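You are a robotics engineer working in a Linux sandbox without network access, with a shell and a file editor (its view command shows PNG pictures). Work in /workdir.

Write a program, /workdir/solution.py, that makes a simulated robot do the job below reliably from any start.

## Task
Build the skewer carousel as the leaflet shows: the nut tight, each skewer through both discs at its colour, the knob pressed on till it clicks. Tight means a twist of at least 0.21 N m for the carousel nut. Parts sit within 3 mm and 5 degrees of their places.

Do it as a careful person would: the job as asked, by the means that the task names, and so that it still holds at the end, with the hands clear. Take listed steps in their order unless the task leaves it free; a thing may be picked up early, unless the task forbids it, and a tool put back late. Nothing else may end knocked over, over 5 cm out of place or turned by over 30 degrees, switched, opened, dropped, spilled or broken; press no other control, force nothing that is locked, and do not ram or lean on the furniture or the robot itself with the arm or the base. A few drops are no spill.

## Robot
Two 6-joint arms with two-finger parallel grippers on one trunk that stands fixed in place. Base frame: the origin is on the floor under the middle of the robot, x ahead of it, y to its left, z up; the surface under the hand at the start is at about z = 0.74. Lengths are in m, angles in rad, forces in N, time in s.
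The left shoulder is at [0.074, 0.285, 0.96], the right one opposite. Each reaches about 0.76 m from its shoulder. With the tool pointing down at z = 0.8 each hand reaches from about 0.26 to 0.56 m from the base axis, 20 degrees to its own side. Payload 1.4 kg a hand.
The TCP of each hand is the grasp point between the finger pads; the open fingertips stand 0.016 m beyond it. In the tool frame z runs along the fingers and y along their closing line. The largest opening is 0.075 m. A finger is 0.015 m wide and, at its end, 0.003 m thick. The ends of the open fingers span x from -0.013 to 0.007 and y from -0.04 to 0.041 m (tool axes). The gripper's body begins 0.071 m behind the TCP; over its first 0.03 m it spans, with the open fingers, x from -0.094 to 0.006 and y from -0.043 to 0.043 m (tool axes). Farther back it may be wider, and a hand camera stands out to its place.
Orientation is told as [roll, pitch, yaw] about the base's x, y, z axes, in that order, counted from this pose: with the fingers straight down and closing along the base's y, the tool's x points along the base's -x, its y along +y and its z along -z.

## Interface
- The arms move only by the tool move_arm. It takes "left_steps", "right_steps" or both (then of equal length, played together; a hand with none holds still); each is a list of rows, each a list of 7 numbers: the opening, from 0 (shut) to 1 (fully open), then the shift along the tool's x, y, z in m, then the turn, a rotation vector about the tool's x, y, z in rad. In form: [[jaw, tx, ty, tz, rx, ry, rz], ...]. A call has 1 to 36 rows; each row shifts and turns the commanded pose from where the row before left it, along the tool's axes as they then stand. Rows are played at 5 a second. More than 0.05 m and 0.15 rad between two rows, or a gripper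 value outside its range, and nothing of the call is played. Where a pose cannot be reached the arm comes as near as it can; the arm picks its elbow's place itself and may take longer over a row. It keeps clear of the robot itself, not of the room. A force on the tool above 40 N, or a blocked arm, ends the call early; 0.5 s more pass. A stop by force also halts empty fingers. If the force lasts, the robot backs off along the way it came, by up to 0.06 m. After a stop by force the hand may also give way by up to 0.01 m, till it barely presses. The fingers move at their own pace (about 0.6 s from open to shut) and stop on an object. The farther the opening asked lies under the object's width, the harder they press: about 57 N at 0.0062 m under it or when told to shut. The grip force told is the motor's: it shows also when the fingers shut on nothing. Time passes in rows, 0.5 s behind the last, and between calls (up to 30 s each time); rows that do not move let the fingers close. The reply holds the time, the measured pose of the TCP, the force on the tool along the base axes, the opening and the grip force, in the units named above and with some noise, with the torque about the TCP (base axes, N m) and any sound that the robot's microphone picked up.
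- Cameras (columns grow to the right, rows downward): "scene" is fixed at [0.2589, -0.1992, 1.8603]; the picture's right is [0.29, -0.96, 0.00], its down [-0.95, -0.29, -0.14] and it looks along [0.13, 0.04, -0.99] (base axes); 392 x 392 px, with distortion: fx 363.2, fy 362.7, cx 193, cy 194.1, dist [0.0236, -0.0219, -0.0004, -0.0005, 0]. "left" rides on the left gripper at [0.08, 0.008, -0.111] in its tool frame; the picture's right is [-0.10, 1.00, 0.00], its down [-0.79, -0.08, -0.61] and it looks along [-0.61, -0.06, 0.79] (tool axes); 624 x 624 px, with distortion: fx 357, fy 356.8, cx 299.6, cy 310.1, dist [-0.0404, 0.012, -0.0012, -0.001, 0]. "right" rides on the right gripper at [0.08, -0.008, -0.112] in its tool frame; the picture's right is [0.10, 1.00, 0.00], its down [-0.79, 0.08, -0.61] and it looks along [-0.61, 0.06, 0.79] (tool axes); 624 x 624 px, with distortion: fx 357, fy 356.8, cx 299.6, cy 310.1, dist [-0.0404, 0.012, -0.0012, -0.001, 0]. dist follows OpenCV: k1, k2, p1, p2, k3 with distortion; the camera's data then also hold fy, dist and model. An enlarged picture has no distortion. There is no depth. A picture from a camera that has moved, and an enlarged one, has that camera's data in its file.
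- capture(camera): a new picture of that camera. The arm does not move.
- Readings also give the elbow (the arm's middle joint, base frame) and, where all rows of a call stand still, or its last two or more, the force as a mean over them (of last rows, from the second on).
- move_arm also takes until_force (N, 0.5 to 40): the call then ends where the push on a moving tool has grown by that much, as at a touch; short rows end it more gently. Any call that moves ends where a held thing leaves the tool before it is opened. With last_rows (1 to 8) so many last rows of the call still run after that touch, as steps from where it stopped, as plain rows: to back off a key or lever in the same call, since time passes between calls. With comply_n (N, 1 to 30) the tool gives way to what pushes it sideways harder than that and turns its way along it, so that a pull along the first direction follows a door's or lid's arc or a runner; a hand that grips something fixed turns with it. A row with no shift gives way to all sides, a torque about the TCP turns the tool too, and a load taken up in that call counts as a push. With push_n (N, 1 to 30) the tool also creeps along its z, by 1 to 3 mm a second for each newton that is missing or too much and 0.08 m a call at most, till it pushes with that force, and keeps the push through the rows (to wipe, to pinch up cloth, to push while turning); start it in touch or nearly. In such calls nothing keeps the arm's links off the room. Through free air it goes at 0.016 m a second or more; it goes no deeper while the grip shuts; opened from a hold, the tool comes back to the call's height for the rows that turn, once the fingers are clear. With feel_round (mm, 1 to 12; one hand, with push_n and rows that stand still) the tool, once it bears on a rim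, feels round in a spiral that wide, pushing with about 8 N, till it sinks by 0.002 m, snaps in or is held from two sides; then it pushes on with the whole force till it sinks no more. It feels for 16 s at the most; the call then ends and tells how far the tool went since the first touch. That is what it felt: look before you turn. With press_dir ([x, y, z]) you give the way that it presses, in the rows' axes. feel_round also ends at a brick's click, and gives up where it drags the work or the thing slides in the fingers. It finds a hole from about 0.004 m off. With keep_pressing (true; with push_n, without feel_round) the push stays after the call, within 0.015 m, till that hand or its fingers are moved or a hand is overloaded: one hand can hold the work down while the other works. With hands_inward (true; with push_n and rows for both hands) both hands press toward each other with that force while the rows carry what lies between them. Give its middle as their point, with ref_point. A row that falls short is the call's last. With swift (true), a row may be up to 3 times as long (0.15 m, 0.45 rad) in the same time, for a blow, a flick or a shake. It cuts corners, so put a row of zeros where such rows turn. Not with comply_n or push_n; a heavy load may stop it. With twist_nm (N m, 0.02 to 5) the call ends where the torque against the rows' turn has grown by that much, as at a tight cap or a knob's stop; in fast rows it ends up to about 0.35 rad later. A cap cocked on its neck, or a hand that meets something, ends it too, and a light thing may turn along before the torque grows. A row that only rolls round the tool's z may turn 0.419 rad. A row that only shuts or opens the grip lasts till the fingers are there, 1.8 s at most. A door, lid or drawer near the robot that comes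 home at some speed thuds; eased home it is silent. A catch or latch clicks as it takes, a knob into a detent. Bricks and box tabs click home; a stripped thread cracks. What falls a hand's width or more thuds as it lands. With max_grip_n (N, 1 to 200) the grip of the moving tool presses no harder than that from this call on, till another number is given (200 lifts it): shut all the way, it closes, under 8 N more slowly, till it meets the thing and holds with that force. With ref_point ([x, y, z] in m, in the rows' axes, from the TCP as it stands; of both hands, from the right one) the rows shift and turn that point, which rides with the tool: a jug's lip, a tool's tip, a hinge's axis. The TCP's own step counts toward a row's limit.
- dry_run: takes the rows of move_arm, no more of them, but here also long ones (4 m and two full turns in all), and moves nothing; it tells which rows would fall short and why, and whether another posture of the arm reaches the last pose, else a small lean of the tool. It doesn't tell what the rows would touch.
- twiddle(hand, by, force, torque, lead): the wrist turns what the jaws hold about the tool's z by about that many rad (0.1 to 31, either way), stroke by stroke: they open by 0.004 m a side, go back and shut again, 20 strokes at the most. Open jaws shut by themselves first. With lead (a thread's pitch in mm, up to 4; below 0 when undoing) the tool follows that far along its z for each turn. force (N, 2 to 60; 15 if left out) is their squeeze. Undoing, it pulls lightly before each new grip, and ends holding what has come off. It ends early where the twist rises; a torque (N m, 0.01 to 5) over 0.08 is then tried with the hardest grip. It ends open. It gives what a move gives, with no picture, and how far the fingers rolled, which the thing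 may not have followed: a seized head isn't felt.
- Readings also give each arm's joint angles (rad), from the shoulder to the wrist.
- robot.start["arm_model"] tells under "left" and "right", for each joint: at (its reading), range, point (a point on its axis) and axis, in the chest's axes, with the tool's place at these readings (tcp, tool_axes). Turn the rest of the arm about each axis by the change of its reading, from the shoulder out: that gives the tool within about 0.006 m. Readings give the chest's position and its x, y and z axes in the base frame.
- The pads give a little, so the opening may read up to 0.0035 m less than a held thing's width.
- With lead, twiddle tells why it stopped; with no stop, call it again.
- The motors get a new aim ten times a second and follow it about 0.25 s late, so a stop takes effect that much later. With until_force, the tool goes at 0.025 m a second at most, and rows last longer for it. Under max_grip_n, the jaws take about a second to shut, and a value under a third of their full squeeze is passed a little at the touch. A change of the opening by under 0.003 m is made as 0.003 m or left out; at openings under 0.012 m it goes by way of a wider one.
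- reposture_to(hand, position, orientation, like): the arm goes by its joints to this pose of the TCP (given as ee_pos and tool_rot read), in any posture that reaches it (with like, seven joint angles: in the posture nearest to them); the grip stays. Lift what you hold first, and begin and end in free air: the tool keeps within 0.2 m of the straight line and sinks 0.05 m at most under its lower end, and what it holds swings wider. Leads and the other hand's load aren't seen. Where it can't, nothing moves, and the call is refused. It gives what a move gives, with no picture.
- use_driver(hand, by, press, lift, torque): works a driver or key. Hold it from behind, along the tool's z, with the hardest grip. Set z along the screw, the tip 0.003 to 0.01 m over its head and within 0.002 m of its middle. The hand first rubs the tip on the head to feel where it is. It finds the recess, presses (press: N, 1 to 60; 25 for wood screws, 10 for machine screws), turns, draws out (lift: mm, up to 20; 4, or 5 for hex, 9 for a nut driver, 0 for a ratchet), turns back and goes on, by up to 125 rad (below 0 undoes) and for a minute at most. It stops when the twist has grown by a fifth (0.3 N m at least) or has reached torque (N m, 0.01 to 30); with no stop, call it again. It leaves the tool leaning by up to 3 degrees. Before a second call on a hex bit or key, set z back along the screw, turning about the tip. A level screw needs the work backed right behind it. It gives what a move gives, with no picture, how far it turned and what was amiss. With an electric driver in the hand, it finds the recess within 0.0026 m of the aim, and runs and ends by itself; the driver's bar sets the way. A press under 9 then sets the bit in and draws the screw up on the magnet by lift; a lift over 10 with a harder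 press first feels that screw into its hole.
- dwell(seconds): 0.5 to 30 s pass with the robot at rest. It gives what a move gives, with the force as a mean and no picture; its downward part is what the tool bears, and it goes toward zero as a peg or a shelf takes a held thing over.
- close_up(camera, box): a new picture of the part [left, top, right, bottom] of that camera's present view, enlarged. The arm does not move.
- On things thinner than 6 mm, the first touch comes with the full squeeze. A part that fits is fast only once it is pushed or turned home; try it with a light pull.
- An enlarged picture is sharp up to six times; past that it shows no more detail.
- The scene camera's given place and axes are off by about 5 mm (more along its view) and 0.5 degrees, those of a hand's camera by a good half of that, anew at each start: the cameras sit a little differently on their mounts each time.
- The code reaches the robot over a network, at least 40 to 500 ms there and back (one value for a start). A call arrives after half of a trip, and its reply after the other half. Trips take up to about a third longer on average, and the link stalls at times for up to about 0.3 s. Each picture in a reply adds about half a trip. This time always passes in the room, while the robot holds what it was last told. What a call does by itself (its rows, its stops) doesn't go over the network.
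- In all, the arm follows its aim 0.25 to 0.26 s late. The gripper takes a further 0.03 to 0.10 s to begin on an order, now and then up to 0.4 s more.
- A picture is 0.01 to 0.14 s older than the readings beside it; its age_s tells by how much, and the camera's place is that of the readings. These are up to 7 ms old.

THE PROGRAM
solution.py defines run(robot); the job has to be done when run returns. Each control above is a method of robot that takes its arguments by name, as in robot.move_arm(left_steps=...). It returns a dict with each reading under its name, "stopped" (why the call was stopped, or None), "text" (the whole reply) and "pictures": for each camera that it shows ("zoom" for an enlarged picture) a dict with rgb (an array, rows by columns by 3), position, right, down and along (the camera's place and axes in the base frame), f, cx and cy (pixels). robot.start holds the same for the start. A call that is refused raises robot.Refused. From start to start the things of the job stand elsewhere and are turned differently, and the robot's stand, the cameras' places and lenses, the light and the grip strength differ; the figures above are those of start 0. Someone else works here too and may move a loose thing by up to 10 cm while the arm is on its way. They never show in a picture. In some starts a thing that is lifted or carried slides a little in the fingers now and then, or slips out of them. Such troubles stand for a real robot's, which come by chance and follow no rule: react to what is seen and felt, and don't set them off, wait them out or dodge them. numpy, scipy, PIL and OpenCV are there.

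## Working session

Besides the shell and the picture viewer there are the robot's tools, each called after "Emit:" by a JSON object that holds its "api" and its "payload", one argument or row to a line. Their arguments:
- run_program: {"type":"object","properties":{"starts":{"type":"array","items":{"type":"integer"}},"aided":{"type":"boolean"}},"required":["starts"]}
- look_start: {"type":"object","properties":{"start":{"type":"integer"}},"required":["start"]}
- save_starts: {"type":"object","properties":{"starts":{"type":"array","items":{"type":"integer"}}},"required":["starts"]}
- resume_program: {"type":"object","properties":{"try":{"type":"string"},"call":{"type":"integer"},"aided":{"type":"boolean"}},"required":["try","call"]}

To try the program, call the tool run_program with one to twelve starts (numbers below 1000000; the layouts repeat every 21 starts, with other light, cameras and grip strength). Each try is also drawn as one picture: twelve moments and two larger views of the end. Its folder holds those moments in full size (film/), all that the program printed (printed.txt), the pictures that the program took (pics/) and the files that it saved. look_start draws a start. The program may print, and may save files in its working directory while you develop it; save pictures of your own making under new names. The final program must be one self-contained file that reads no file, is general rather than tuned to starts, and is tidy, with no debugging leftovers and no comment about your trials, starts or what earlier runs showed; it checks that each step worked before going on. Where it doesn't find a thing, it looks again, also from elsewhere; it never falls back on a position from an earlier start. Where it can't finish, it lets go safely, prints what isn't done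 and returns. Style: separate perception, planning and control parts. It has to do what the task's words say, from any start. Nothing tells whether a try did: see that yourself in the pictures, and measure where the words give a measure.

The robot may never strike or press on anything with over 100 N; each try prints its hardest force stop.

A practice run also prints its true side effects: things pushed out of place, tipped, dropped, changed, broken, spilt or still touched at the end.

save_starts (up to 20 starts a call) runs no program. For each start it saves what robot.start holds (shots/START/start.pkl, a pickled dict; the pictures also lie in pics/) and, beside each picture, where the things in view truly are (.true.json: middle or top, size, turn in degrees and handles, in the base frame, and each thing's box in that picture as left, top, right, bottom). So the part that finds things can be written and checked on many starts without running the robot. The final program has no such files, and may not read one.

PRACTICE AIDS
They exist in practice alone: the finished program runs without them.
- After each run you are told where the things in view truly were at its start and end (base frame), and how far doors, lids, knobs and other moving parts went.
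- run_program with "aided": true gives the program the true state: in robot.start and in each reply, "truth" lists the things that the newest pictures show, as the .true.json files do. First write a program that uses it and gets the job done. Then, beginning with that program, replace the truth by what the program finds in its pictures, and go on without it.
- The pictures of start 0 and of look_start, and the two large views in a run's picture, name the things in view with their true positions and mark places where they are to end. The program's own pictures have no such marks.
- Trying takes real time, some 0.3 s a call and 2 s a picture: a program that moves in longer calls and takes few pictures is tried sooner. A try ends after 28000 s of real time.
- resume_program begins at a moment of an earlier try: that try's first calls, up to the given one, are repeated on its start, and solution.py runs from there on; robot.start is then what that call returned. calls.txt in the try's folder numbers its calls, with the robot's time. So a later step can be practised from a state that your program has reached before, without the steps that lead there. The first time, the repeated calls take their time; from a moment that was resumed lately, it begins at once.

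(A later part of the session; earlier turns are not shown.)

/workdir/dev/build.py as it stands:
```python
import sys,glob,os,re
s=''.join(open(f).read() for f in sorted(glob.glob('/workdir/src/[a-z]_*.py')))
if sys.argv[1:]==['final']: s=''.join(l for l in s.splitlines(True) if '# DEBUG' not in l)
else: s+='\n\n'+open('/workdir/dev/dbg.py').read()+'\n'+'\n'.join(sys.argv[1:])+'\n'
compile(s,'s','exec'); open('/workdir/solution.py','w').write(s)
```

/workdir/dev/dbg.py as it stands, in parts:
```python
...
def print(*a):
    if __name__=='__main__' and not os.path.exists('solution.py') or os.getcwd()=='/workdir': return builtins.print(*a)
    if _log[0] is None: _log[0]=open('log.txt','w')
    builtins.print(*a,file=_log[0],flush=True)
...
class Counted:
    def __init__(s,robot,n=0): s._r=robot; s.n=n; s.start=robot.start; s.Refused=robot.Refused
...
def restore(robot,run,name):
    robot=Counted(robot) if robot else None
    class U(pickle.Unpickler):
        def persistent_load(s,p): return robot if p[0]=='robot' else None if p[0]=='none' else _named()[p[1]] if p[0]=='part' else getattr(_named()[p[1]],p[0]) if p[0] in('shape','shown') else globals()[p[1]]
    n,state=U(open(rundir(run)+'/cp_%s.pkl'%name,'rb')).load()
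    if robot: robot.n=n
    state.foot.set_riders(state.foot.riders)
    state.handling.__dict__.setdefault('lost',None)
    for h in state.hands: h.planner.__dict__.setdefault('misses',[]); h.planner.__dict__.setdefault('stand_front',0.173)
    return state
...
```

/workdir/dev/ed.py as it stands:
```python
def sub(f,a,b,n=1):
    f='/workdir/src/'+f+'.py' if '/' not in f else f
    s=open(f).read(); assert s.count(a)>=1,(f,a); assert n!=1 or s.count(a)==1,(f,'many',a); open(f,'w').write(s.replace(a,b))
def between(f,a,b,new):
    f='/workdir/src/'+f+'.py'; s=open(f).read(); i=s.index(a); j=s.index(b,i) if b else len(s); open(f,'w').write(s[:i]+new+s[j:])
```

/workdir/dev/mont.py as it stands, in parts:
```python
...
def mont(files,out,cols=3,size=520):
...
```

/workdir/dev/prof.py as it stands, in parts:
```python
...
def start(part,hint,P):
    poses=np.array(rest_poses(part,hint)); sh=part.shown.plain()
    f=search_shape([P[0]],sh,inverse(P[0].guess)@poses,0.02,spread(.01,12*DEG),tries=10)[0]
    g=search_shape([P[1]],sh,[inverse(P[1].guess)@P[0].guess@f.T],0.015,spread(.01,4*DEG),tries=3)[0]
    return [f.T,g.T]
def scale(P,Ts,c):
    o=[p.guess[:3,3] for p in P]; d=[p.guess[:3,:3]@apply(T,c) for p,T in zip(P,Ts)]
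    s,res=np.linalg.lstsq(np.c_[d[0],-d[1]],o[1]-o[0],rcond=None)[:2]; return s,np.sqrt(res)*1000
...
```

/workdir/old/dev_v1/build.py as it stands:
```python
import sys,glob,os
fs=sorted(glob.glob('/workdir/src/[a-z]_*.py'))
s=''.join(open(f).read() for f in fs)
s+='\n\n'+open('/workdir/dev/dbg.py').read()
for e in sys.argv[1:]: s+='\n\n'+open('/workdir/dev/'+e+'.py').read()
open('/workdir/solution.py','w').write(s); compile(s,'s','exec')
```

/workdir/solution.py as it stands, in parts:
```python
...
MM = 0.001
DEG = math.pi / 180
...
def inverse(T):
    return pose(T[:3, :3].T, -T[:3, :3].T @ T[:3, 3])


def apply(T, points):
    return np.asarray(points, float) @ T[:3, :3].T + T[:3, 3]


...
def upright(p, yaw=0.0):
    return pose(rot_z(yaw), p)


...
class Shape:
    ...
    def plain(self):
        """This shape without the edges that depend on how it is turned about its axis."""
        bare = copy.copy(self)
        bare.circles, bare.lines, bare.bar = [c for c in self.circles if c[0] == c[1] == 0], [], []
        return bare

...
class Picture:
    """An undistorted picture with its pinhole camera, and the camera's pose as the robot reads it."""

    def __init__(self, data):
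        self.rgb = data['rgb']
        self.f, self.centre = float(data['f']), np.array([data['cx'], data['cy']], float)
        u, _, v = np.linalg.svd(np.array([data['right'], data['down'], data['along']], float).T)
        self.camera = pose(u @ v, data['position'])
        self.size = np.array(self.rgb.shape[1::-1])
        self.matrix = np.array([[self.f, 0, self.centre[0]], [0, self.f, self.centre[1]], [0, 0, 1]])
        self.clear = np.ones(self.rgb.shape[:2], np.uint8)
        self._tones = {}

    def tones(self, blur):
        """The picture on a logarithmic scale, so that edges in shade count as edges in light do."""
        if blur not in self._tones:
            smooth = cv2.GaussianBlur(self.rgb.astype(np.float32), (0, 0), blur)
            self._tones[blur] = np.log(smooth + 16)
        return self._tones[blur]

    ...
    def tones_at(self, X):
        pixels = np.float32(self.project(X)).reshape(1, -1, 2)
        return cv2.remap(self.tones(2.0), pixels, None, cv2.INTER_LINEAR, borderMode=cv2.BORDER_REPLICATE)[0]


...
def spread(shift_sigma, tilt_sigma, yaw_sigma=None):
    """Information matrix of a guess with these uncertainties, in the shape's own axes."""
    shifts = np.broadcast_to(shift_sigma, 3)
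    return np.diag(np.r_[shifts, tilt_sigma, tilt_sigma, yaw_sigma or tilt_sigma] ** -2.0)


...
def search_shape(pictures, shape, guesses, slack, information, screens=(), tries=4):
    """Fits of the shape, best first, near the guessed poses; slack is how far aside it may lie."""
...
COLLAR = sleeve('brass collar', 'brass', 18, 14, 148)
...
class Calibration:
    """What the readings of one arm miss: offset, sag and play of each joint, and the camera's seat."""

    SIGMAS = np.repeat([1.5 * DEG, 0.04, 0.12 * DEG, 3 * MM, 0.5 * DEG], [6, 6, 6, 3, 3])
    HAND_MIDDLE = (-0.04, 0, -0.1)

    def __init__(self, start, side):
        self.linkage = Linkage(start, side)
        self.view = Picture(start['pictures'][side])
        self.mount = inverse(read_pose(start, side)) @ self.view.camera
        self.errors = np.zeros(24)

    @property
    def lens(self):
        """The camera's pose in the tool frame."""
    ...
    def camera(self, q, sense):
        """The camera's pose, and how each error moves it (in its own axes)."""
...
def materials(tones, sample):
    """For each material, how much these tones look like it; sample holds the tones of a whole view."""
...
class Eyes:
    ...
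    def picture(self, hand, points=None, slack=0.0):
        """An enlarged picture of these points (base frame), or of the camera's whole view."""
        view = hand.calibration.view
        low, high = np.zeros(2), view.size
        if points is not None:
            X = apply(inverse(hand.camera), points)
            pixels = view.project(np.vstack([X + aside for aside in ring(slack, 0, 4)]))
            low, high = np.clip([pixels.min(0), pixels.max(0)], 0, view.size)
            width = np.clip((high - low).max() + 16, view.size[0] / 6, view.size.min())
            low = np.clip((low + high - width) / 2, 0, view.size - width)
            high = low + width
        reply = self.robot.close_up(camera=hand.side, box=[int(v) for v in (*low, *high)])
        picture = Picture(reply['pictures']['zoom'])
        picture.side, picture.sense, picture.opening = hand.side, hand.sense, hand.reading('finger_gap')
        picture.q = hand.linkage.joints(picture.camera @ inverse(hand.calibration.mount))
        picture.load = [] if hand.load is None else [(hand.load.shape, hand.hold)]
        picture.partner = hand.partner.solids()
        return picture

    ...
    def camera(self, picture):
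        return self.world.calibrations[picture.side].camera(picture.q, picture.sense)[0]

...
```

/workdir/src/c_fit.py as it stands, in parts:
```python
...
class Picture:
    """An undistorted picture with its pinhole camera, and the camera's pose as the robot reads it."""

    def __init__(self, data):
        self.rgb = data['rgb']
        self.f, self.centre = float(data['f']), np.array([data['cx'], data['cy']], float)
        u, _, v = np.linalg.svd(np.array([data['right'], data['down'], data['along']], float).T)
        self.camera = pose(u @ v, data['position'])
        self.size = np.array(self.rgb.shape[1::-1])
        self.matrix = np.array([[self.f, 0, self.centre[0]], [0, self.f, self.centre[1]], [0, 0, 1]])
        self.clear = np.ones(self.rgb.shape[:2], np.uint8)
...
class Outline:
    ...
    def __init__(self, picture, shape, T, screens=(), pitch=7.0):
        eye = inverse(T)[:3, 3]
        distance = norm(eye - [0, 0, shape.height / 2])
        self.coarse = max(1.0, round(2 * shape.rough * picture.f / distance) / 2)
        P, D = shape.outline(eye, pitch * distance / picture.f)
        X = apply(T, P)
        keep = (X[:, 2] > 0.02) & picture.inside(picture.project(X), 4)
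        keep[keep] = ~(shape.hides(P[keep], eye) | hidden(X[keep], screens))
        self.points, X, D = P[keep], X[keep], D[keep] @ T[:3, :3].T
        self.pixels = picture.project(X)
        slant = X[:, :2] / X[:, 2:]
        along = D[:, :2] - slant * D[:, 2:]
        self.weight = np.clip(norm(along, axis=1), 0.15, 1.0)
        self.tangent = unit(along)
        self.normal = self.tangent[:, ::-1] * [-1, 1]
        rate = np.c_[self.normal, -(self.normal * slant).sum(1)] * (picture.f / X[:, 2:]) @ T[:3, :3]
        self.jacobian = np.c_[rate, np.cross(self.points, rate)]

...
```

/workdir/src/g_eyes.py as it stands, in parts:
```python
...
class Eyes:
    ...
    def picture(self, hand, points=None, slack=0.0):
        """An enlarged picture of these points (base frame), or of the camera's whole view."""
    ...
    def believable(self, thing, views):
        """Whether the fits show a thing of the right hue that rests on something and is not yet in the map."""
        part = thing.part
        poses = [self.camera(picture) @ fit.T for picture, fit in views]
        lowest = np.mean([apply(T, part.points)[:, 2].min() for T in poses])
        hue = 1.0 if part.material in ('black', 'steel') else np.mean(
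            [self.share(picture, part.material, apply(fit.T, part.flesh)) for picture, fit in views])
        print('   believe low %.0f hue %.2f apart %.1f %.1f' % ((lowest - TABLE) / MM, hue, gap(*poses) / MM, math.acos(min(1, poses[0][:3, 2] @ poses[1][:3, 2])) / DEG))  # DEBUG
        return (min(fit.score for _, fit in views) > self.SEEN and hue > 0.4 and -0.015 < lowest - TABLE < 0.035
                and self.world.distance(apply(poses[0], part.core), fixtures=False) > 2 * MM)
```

View /workdir/pics/m.png

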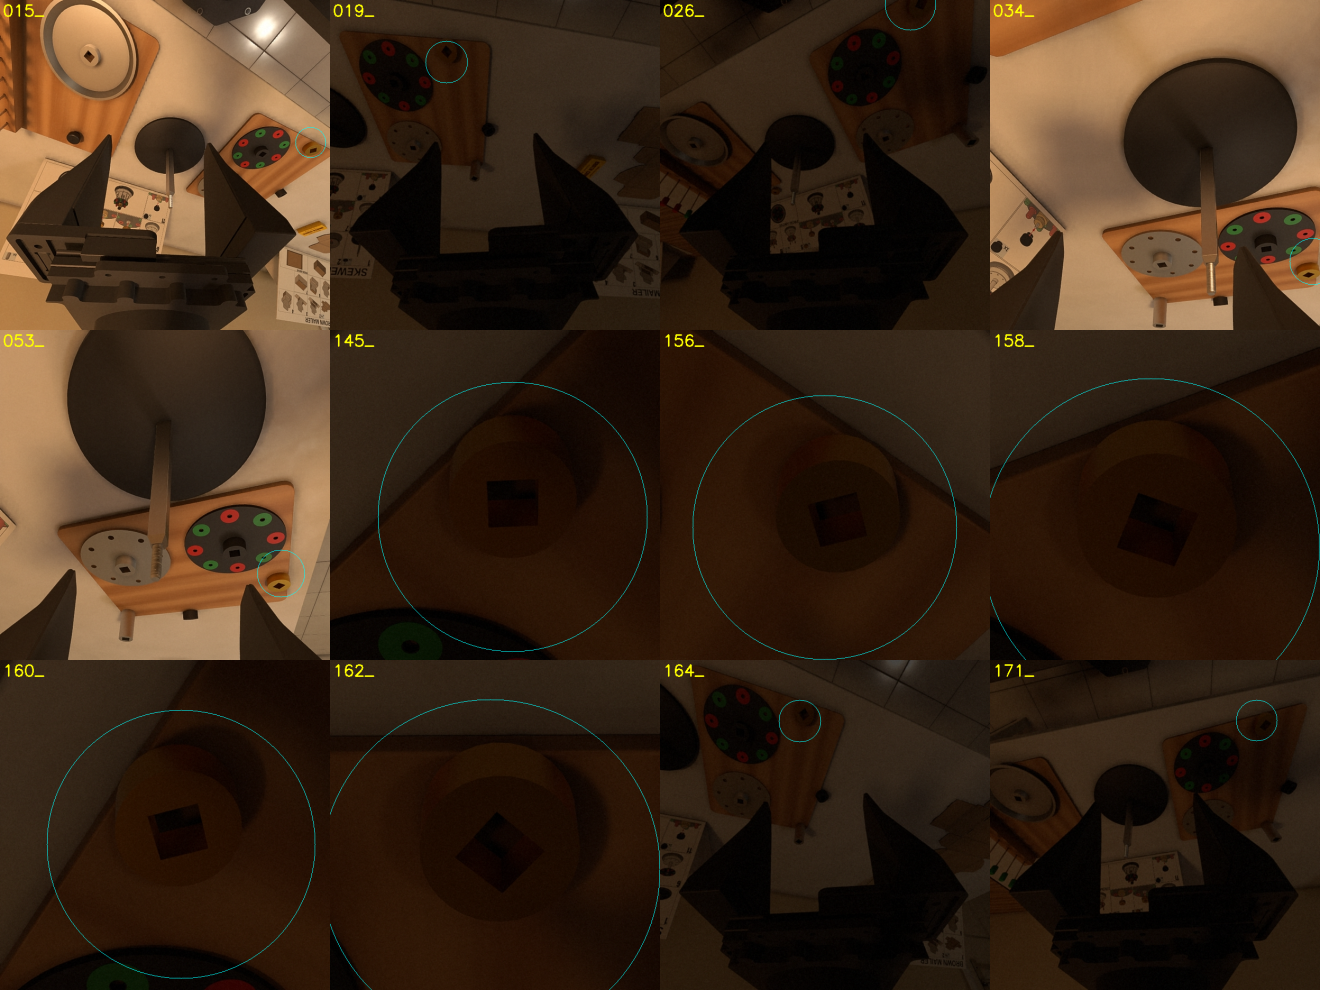

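```bash
cd /workdir; cat > dev/t_bright.py <<'E'
import glob,cv2,numpy as np
seen={}
for f in glob.glob('/workdir/runs/*/pics/000_*.png')+glob.glob('/workdir/shots/*/pics/*_left.png')+glob.glob('/workdir/shots/*/pics/*_right.png'):
    if 'scene' in f: continue
    s=f.split('/')[3].split('start')[-1]; k=(int(s),f.split('_')[-1][0])
    if k in seen: continue
    im=cv2.imread(f)[...,::-1].astype(float); g=im[...,1]
    sm=cv2.GaussianBlur(im,(0,0),1.5); m=g>np.percentile(g,60)
    seen[k]=(np.percentile(g,75),np.percentile(g,90),np.median(im[m],0),1.48*np.median(np.abs(im-sm)[m][:,1]))
for k,v in sorted(seen.items(),key=lambda kv:kv[1][1])[:16]+sorted(seen.items(),key=lambda kv:kv[1][1])[-6:]: print(k,v[0],v[1],v[2],'%.1f'%v[3])
print(len(seen),np.percentile([v[1] for v in seen.values()],(5,25,50,75,95)))
E
python3 dev/t_bright.py; grep -n "tones(" src/*.py | cut -c1-170
```

```text
(97, 'l') 33.0 38.0 [51. 35. 21.] 1.8
(30, 'l') 104.0 118.0 [152. 112.  73.] 1.1
(36, 'l') 103.0 124.0 [152. 114.  82.] 1.3
(10, 'r') 105.0 124.0 [151. 112.  77.] 1.5
(17, 'r') 97.0 125.0 [156. 102.  62.] 1.3
(17, 'l') 108.0 128.0 [144. 115.  84.] 2.3
(42, 'l') 112.0 129.0 [155. 120.  82.] 1.5
(57, 'l') 109.0 130.0 [163. 118.  78.] 1.3
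(35, 'r') 106.0 131.0 [158. 112.  76.] 1.1
(78, 'l') 107.0 131.0 [151. 115.  82.] 0.8
(36, 'r') 107.0 132.0 [170. 117.  78.] 1.1
(78, 'r') 114.0 133.0 [158. 124.  85.] 1.2
(28, 'r') 117.0 134.0 [166. 125.  85.] 0.9
(25, 'l') 119.0 134.0 [169. 124.  87.] 2.4
(38, 'r') 107.0 134.0 [169. 111.  71.] 0.8
(43, 'l') 113.0 135.0 [174. 120.  78.] 1.3
(7, 'r') 149.0 185.0 [224. 164. 108.] 1.2
(31, 'r') 157.0 186.0 [222. 164. 115.] 2.0
(55, 'l') 159.0 187.0 [224. 167. 127.] 1.5
(14, 'l') 162.0 191.0 [221. 175. 132.] 2.3
(31, 'l') 170.0 191.0 [233. 177. 124.] 1.6
(6, 'l') 183.0 204.0 [252. 189. 131.] 1.3
112 [128.55 141.   151.5  166.   184.45]
src/c_fit.py:150:    def tones(self, blur):
src/c_fit.py:170:        return cv2.remap(self.tones(2.0), pixels, None, cv2.INTER_LINEAR, borderMode=cv2.BORDER_REPLICATE)[0]
src/c_fit.py:207:        tones = picture.tones(round(max(1.0, 0.8 * stride), 1))
src/c_fit.py:273:        small, clear = self.shrink(picture.tones(1.0)), self.shrink(picture.clear) > 0.99
src/f_search.py:62:        tones = picture.tones(1.0)
src/g_eyes.py:77:        sample = self.world.calibrations[picture.side].view.tones(1.0).reshape(-1, 3)[::7]
```

Emit:
{"api": "save_starts", "payload": {
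  "starts": [1008,1009,1010,1011,1012,1013,1014,1015,1016,1017,1018,1019,1020,1021,1022,1023,1024,1025,1026,1027]
}}

```text
shots/1008: start.pkl, pics/000_scene.true.json, pics/000_right.true.json, pics/000_left.true.json
shots/1009: start.pkl, pics/000_scene.true.json, pics/000_right.true.json, pics/000_left.true.json
shots/1010: start.pkl, pics/000_scene.true.json, pics/000_right.true.json, pics/000_left.true.json
shots/1011: start.pkl, pics/000_scene.true.json, pics/000_right.true.json, pics/000_left.true.json
shots/1012: start.pkl, pics/000_scene.true.json, pics/000_right.true.json, pics/000_left.true.json
shots/1013: start.pkl, pics/000_scene.true.json, pics/000_right.true.json, pics/000_left.true.json
shots/1014: start.pkl, pics/000_scene.true.json, pics/000_right.true.json, pics/000_left.true.json
shots/1015: start.pkl, pics/000_scene.true.json, pics/000_right.true.json, pics/000_left.true.json
shots/1016: start.pkl, pics/000_scene.true.json, pics/000_right.true.json, pics/000_left.true.json
shots/1017: start.pkl, pics/000_scene.true.json, pics/000_right.true.json, pics/000_left.true.json
shots/1018: start.pkl, pics/000_scene.true.json, pics/000_right.true.json, pics/000_left.true.json
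shots/1019: start.pkl, pics/000_scene.true.json, pics/000_right.true.json, pics/000_left.true.json
shots/1020: start.pkl, pics/000_scene.true.json, pics/000_right.true.json, pics/000_left.true.json
shots/1021: start.pkl, pics/000_scene.true.json, pics/000_right.true.json, pics/000_left.true.json
shots/1022: start.pkl, pics/000_scene.true.json, pics/000_right.true.json, pics/000_left.true.json
shots/1023: start.pkl, pics/000_scene.true.json, pics/000_right.true.json, pics/000_left.true.json
shots/1024: start.pkl, pics/000_scene.true.json, pics/000_right.true.json, pics/000_left.true.json
shots/1025: start.pkl, pics/000_scene.true.json, pics/000_right.true.json, pics/000_left.true.json
shots/1026: start.pkl, pics/000_scene.true.json, pics/000_right.true.json, pics/000_left.true.json
shots/1027: start.pkl, pics/000_scene.true.json, pics/000_right.true.json, pics/000_left.true.json
```

Emit:
{"api": "save_starts", "payload": {
  "starts": [1029,1030,1031,1032,1033,1034,1035,1036,1037,1038,1039,1040,1041,1042,1043,1044,1045,1046,1047,1048]
}}

```text
shots/1029: start.pkl, pics/000_scene.true.json, pics/000_right.true.json, pics/000_left.true.json
shots/1030: start.pkl, pics/000_scene.true.json, pics/000_right.true.json, pics/000_left.true.json
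shots/1031: start.pkl, pics/000_scene.true.json, pics/000_right.true.json, pics/000_left.true.json
shots/1032: start.pkl, pics/000_scene.true.json, pics/000_right.true.json, pics/000_left.true.json
shots/1033: start.pkl, pics/000_scene.true.json, pics/000_right.true.json, pics/000_left.true.json
shots/1034: start.pkl, pics/000_scene.true.json, pics/000_right.true.json, pics/000_left.true.json
shots/1035: start.pkl, pics/000_scene.true.json, pics/000_right.true.json, pics/000_left.true.json
shots/1036: start.pkl, pics/000_scene.true.json, pics/000_right.true.json, pics/000_left.true.json
shots/1037: start.pkl, pics/000_scene.true.json, pics/000_right.true.json, pics/000_left.true.json
shots/1038: start.pkl, pics/000_scene.true.json, pics/000_right.true.json, pics/000_left.true.json
shots/1039: start.pkl, pics/000_scene.true.json, pics/000_right.true.json, pics/000_left.true.json
shots/1040: start.pkl, pics/000_scene.true.json, pics/000_right.true.json, pics/000_left.true.json
shots/1041: start.pkl, pics/000_scene.true.json, pics/000_right.true.json, pics/000_left.true.json
shots/1042: start.pkl, pics/000_scene.true.json, pics/000_right.true.json, pics/000_left.true.json
shots/1043: start.pkl, pics/000_scene.true.json, pics/000_right.true.json, pics/000_left.true.json
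shots/1044: start.pkl, pics/000_scene.true.json, pics/000_right.true.json, pics/000_left.true.json
shots/1045: start.pkl, pics/000_scene.true.json, pics/000_right.true.json, pics/000_left.true.json
shots/1046: start.pkl, pics/000_scene.true.json, pics/000_right.true.json, pics/000_left.true.json
shots/1047: start.pkl, pics/000_scene.true.json, pics/000_right.true.json, pics/000_left.true.json
shots/1048: start.pkl, pics/000_scene.true.json, pics/000_right.true.json, pics/000_left.true.json
```

```bash
cd /workdir; ls shots/1008 shots/1008/pics; du -sh shots/1008; df -h /workdir | tail -1
```

```text
shots/1008:
pics
start.pkl

shots/1008/pics:
000_left.json
000_left.png
000_left.true.json
000_right.json
000_right.png
000_right.true.json
000_scene.json
000_scene.png
000_scene.true.json
4.0M	shots/1008
/dev/vda        252G   11G   71G  14% /
```

```bash
cd /workdir; cat > dev/t_bright.py <<'E'
import glob,cv2,numpy as np,sys
sys.path.insert(0,'/workdir/dev'); from mont import mont
seen={}
for f in glob.glob('/workdir/runs/*/pics/000_*.png')+glob.glob('/workdir/shots/*/pics/000_*.png'):
    s=f.split('/')[3].split('start')[-1]; k=(int(s),f.split('_')[-1][0])
    if k in seen or (f.split('/')[2]=='runs' and open(f[:f.index('pics')]+'calls.txt').read(2)!='1 '): continue
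    im=cv2.imread(f)[...,::-1].astype(float); g=im[...,1]
    sm=cv2.GaussianBlur(im,(0,0),1.5); m=g>np.percentile(g,60)
    gr=lambda s:np.percentile(np.hypot(*np.gradient(cv2.GaussianBlur(g,(0,0),s))),99.5)
    c=np.median(im[m],0)
    seen[k]=dict(p90=np.percentile(g,90),p2=np.percentile(g,2),rg=c[0]/c[1],bg=c[2]/c[1],noise=1.48*np.median(np.abs(im-sm)[m][:,1]),sharp=gr(0.6)/gr(3),sat=(im[...,0]>253).mean(),f=f)
ims=[]
for name in ('p90','p2','rg','bg','noise','sharp','sat'):
    L=sorted([(v[name],k) for k,v in seen.items() if k[1]!='s'])
    print(name,' '.join('%d%s:%.2f'%(*k,v) for v,k in L[:5]),'| med %.2f |'%L[len(L)//2][0],' '.join('%d%s:%.2f'%(*k,v) for v,k in L[-5:]))
    for v,k in (L[0],L[1],L[-1]):
        im=cv2.imread(seen[k]['f']); cv2.putText(im,'%s %d%s'%(name,*k),(5,50),0,1.8,(0,255,255),3); ims.append(im)
print(len(seen),'scene',sorted((v['p90'],k[0]) for k,v in seen.items() if k[1]=='s')[:5]); mont(ims,'/workdir/pics/m.png',7,220)
E
python3 dev/t_bright.py
```

```text
Traceback (most recent call last):
  File "/workdir/dev/t_bright.py", line 6, in <module>
    if k in seen or (f.split('/')[2]=='runs' and open(f[:f.index('pics')]+'calls.txt').read(2)!='1 '): continue
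                                                 ~~~~^^^^^^^^^^^^^^^^^^^^^^^^^^^^^^^^^
FileNotFoundError: [Errno 2] No such file or directory: '/workdir/runs/002_start1/calls.txt'
```

View /workdir/pics/m.png

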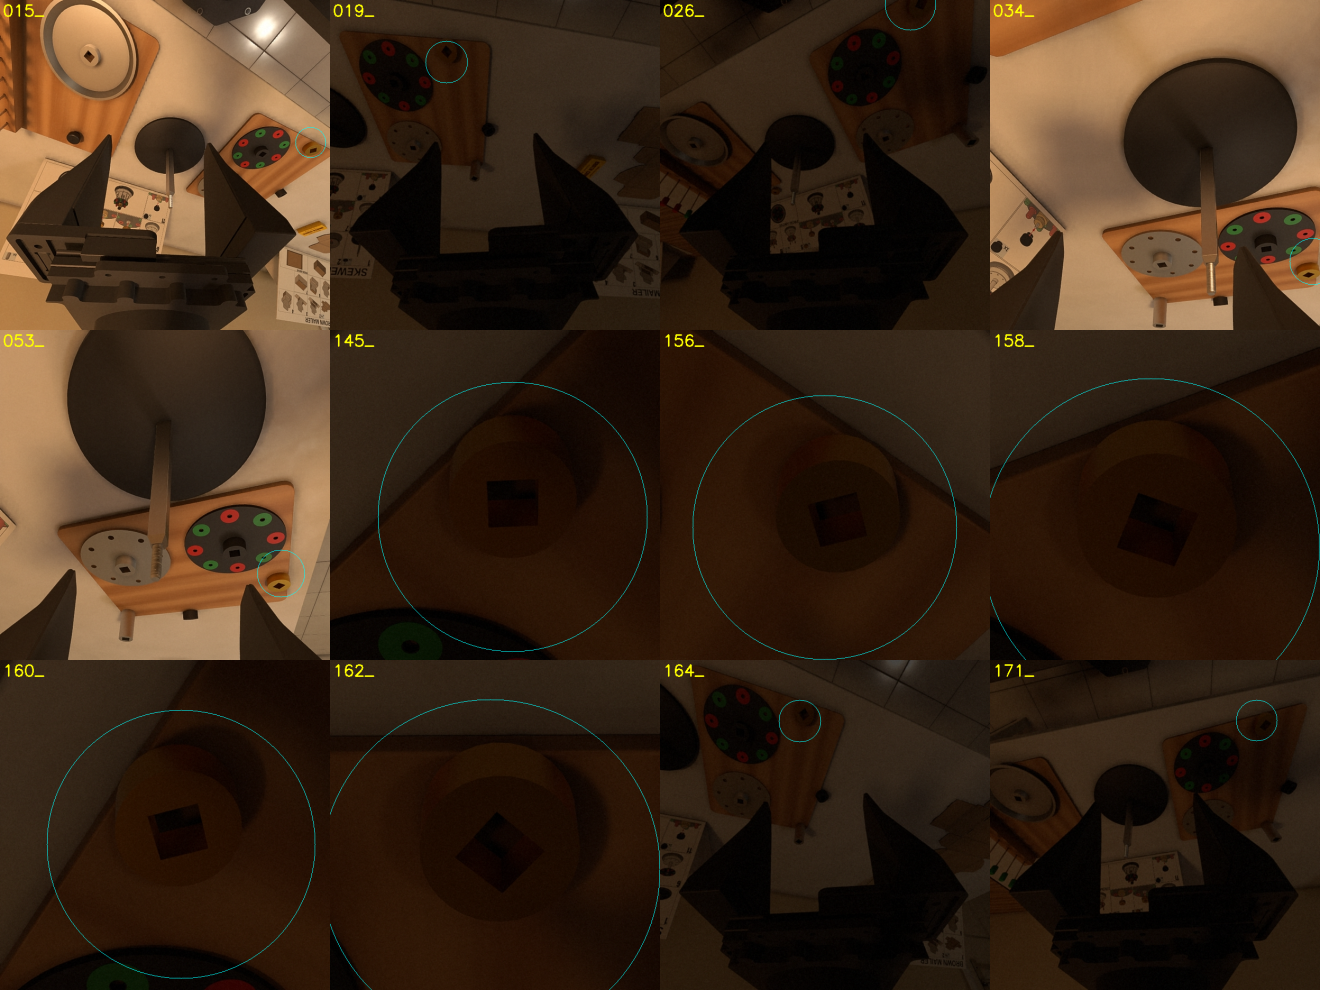

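```bash
cd /workdir; sed -i "s/ or (f.split('\/')\[2\]=='runs' and open.*: continue/: continue/; s/for f in glob.glob('\/workdir\/runs\/\*\/pics\/000_\*.png')+/for f in sorted(glob.glob('\/workdir\/runs\/*\/pics\/000_*.png'))+/" dev/t_bright.py; python3 dev/t_bright.py
```

```text
p90 97l:38.00 30l:118.00 1032l:120.00 1011r:123.00 10r:124.00 | med 153.00 | 1034r:190.00 14l:191.00 31l:191.00 1008r:191.00 6l:204.00
p2 97l:0.00 1l:6.00 30l:6.00 43l:6.00 43r:6.00 | med 15.00 | 1019r:23.00 1022r:23.00 1030r:23.00 1048l:23.00 1034r:24.00
rg 27l:1.21 22l:1.21 1042l:1.23 19l:1.23 84l:1.24 | med 1.35 | 1013r:1.51 1025r:1.52 38r:1.52 17r:1.53 1016l:1.59
bg 97l:0.60 17r:0.61 1009l:0.61 16r:0.62 1021r:0.62 | med 0.69 | 55l:0.76 4l:0.76 1018l:0.77 19l:0.77 22l:0.79
noise 1016l:0.76 11l:0.78 90l:0.78 1047l:0.79 1011r:0.79 | med 1.40 | 13r:2.58 1020l:2.59 7l:2.61 90r:2.61 1024r:2.62
sharp 54r:2.13 30r:2.14 1025r:2.15 21l:2.17 46l:2.18 | med 2.68 | 1047l:3.27 1037r:3.51 38l:3.52 1r:4.19 1l:5.16
sat 0l:0.00 0r:0.00 2l:0.00 3r:0.00 5l:0.00 | med 0.00 | 1030r:0.08 1008r:0.10 1046r:0.12 1034r:0.16 6l:0.16
288 scene [(np.float64(109.0), 30), (np.float64(125.0), 48), (np.float64(126.0), 4), (np.float64(131.0), 2), (np.float64(131.0), 78)]
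```

View /workdir/pics/m.png

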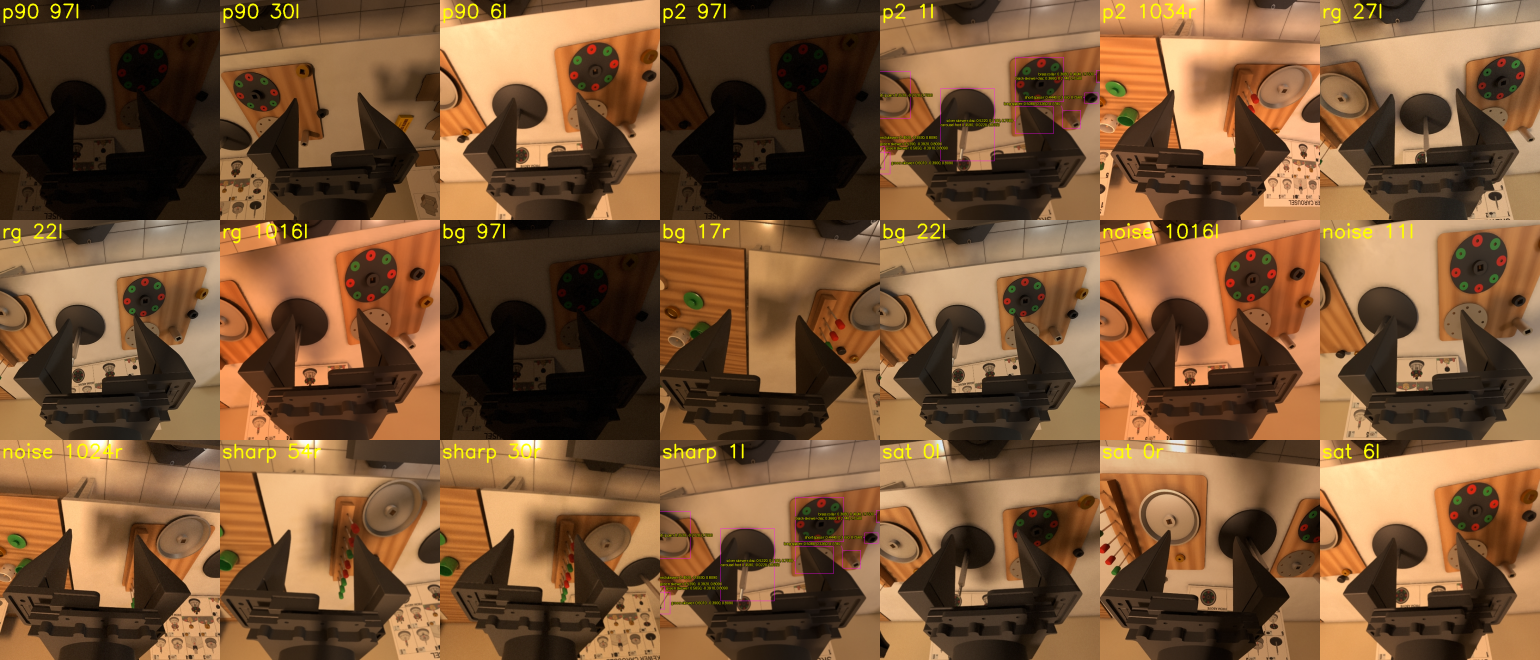

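```bash
cd /workdir/dev; python3 - <<'E'
from ed import *
sub('c_fit','''    def __init__(self, data):
        self.rgb = data['rgb']
''','''    def __init__(self, data, gain=1.0):
        self.rgb = cv2.convertScaleAbs(data['rgb'], alpha=gain)
''')
sub('e_map','''        self.view = Picture(start['pictures'][side])
''','''        self.gain = max(1.0, self.BRIGHT / (np.percentile(start['pictures'][side]['rgb'][..., 1], 90) + 1))
        self.view = Picture(start['pictures'][side], self.gain)
''')
sub('e_map','''    """What the readings of one arm miss: offset, sag and play of each joint, and the camera's seat."""
''','''    """What the readings of one arm miss: offset, sag and play of each joint, and the camera's seat.
    gain: what the pictures of a dim camera are multiplied by."""
''')
sub('e_map','''    HAND_MIDDLE = (-0.04, 0, -0.1)
''','''    HAND_MIDDLE = (-0.04, 0, -0.1)
    BRIGHT = 140
''')
sub('g_eyes',"Picture(reply['pictures']['zoom'])","Picture(reply['pictures']['zoom'], hand.calibration.gain)")
s=open('dbg.py').read()
s=s.replace("h.planner.__dict__.setdefault('stand_front',0.173)","h.planner.__dict__.setdefault('stand_front',0.173); h.calibration.__dict__.setdefault('gain',1.0)")
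open('dbg.py','w').write(s)
E
cd ..; python3 dev/build.py; cat > dev/t_dark.py <<'E'
import sys,json; sys.path.insert(0,'/workdir')
from solution import *
def load(n,gain):
    f='/workdir/runs/058_start97/pics/%s'%n; d=json.load(open(f+'.json')); d['rgb']=cv2.imread(f+'.png')[...,::-1].copy(); return Picture(d,gain)
for gain in (1,3.6):
    sample=load('000_left',gain).tones(1.0).reshape(-1,3)[::7]
    for n in (145,156,158,160,162):
        p=load('%03d_zoom'%n,gain); T=inverse(p.camera)@upright([0.306,0.299,0.748])
        f=search_shape([p],COLLAR.shape.plain(),[T],0.025,spread(10*MM,8*DEG),(),6)[0]
        m=materials(p.tones_at(apply(f.T,COLLAR.flesh)),sample)
        print(gain,n,'%.2f'%f.score,(p.camera@f.T)[:3,3]/MM,{k:round(float(v.mean()),2) for k,v in m.items()})
E
python3 dev/t_dark.py; awk '{t=$2; if (t-p>14) printf "%s@%d(+%d) ",$1,t,t-p; p=t}' runs/058_start96/calls.txt
```

```text
1 145 0.40 [299.7 304.  746.7] {'red': 0.06, 'green': 0.0, 'brass': 0.0, 'wood': 0.9, 'black': 0.04, 'pale': 0.0, 'steel': 0.65}
1 156 0.48 [298.8 299.  746.4] {'red': 0.03, 'green': 0.0, 'brass': 0.0, 'wood': 0.92, 'black': 0.05, 'pale': 0.0, 'steel': 0.67}
1 158 0.45 [298.9 302.7 746.4] {'red': 0.09, 'green': 0.0, 'brass': 0.0, 'wood': 0.88, 'black': 0.03, 'pale': 0.0, 'steel': 0.63}
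1 160 0.42 [300.7 304.2 746.3] {'red': 0.05, 'green': 0.0, 'brass': 0.0, 'wood': 0.94, 'black': 0.01, 'pale': 0.0, 'steel': 0.66}
1 162 0.48 [298.6 301.1 746.1] {'red': 0.09, 'green': 0.0, 'brass': 0.0, 'wood': 0.82, 'black': 0.09, 'pale': 0.0, 'steel': 0.62}
3.6 145 0.36 [299.7 304.  746.7] {'red': 0.21, 'green': 0.0, 'brass': 0.44, 'wood': 0.34, 'black': 0.0, 'pale': 0.0, 'steel': 0.24}
3.6 156 0.44 [298.8 299.  746.4] {'red': 0.12, 'green': 0.0, 'brass': 0.72, 'wood': 0.16, 'black': 0.0, 'pale': 0.0, 'steel': 0.11}
3.6 158 0.39 [298.9 302.8 746.4] {'red': 0.19, 'green': 0.0, 'brass': 0.44, 'wood': 0.37, 'black': 0.0, 'pale': 0.0, 'steel': 0.26}
3.6 160 0.38 [300.7 304.1 746.2] {'red': 0.17, 'green': 0.0, 'brass': 0.81, 'wood': 0.03, 'black': 0.0, 'pale': 0.0, 'steel': 0.02}
3.6 162 0.42 [298.6 301.1 746.1] {'red': 0.25, 'green': 0.0, 'brass': 0.4, 'wood': 0.35, 'black': 0.0, 'pale': 0.0, 'steel': 0.24}
39@127(+15) 
```

```bash
cd /workdir/dev; python3 - <<'E'
from ed import *
sub('c_fit','''        self.rgb = cv2.convertScaleAbs(data['rgb'], alpha=gain)
''','''        self.rgb, self.coarse = cv2.convertScaleAbs(data['rgb'], alpha=gain), math.sqrt(gain)
''')
sub('c_fit','''    """An undistorted picture with its pinhole camera, and the camera's pose as the robot reads it."""''','''    """An undistorted picture with its pinhole camera, and the camera's pose as the robot reads it.
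    A picture that had to be brightened is grainy, and its edges are sought on a coarser scale."""''')
sub('c_fit',"self.coarse = max(1.0, round(2 * shape.rough * picture.f / distance) / 2)","self.coarse = round(2 * max(picture.coarse, shape.rough * picture.f / distance)) / 2")
sub('g_eyes',"hue > 0.4 and","hue > 0.25 and")
E
cd ..; python3 dev/build.py; python3 dev/t_dark.py | tail -5; grep -h "believe" runs/05[0-7]*/log.txt | awk '{print $5}' | sort -n | uniq -c | awk '{printf "%s:%s ",$2,$1}'; python3 - <<'E'
L=[l.split() for l in open('/workdir/runs/058_start96/calls.txt')]
for k in range(0,len(L),40): print(L[k][0],L[k][1],end=' | ')
E
grep "^DONE" runs/053_start54/log.txt | awk '{printf "%s %s|",$(NF-3),$(NF-2)}'
```

```text
3.6 145 0.52 [299.8 304.  746.5] {'red': 0.21, 'green': 0.0, 'brass': 0.44, 'wood': 0.34, 'black': 0.0, 'pale': 0.0, 'steel': 0.24}
3.6 156 0.60 [298.9 299.1 746.3] {'red': 0.12, 'green': 0.0, 'brass': 0.71, 'wood': 0.16, 'black': 0.0, 'pale': 0.0, 'steel': 0.11}
3.6 158 0.60 [299.  302.7 746.1] {'red': 0.2, 'green': 0.0, 'brass': 0.44, 'wood': 0.37, 'black': 0.0, 'pale': 0.0, 'steel': 0.26}
3.6 160 0.57 [300.7 304.2 746.3] {'red': 0.17, 'green': 0.0, 'brass': 0.8, 'wood': 0.03, 'black': 0.0, 'pale': 0.0, 'steel': 0.02}
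3.6 162 0.58 [298.6 301.1 746. ] {'red': 0.25, 'green': 0.0, 'brass': 0.4, 'wood': 0.35, 'black': 0.0, 'pale': 0.0, 'steel': 0.24}
0.83:1 0.84:1 0.85:1 0.86:2 0.87:1 0.90:3 0.92:3 0.93:1 0.94:6 0.96:2 0.97:20 0.98:3 1.00:191 1 8.0 | 41 134.7 | 81 273.1 | 121 419.7 | 161 539.2 | 201 623.4 | 241 680.5 | 281 735.5 | 321 796.4 | 361 870.3 | 401 944.8 | 441 1015.6 | 481 1080.3 | 521 1150.0 | 561 1257.1 | 601 1365.9 | 641 1478.1 | 681 1544.9 | 721 1612.7 | 761 1682.3 | 801 1749.2 | 841 1811.9 | 881 1886.9 | 921 1961.2 | 961 2022.2 | 1001 2089.6 | 1041 2141.9 | 140 t=424|173 t=478|202 t=518|269 t=603|309 t=651|382 t=737|411 t=772|447 t=819|579 t=1120|583 t=1126|628 t=1176|693 t=1248|737 t=1299|
```

```bash
cd /workdir; python3 dev/build.py "MAX_FAILS=6"
```

```text
(no output)
```

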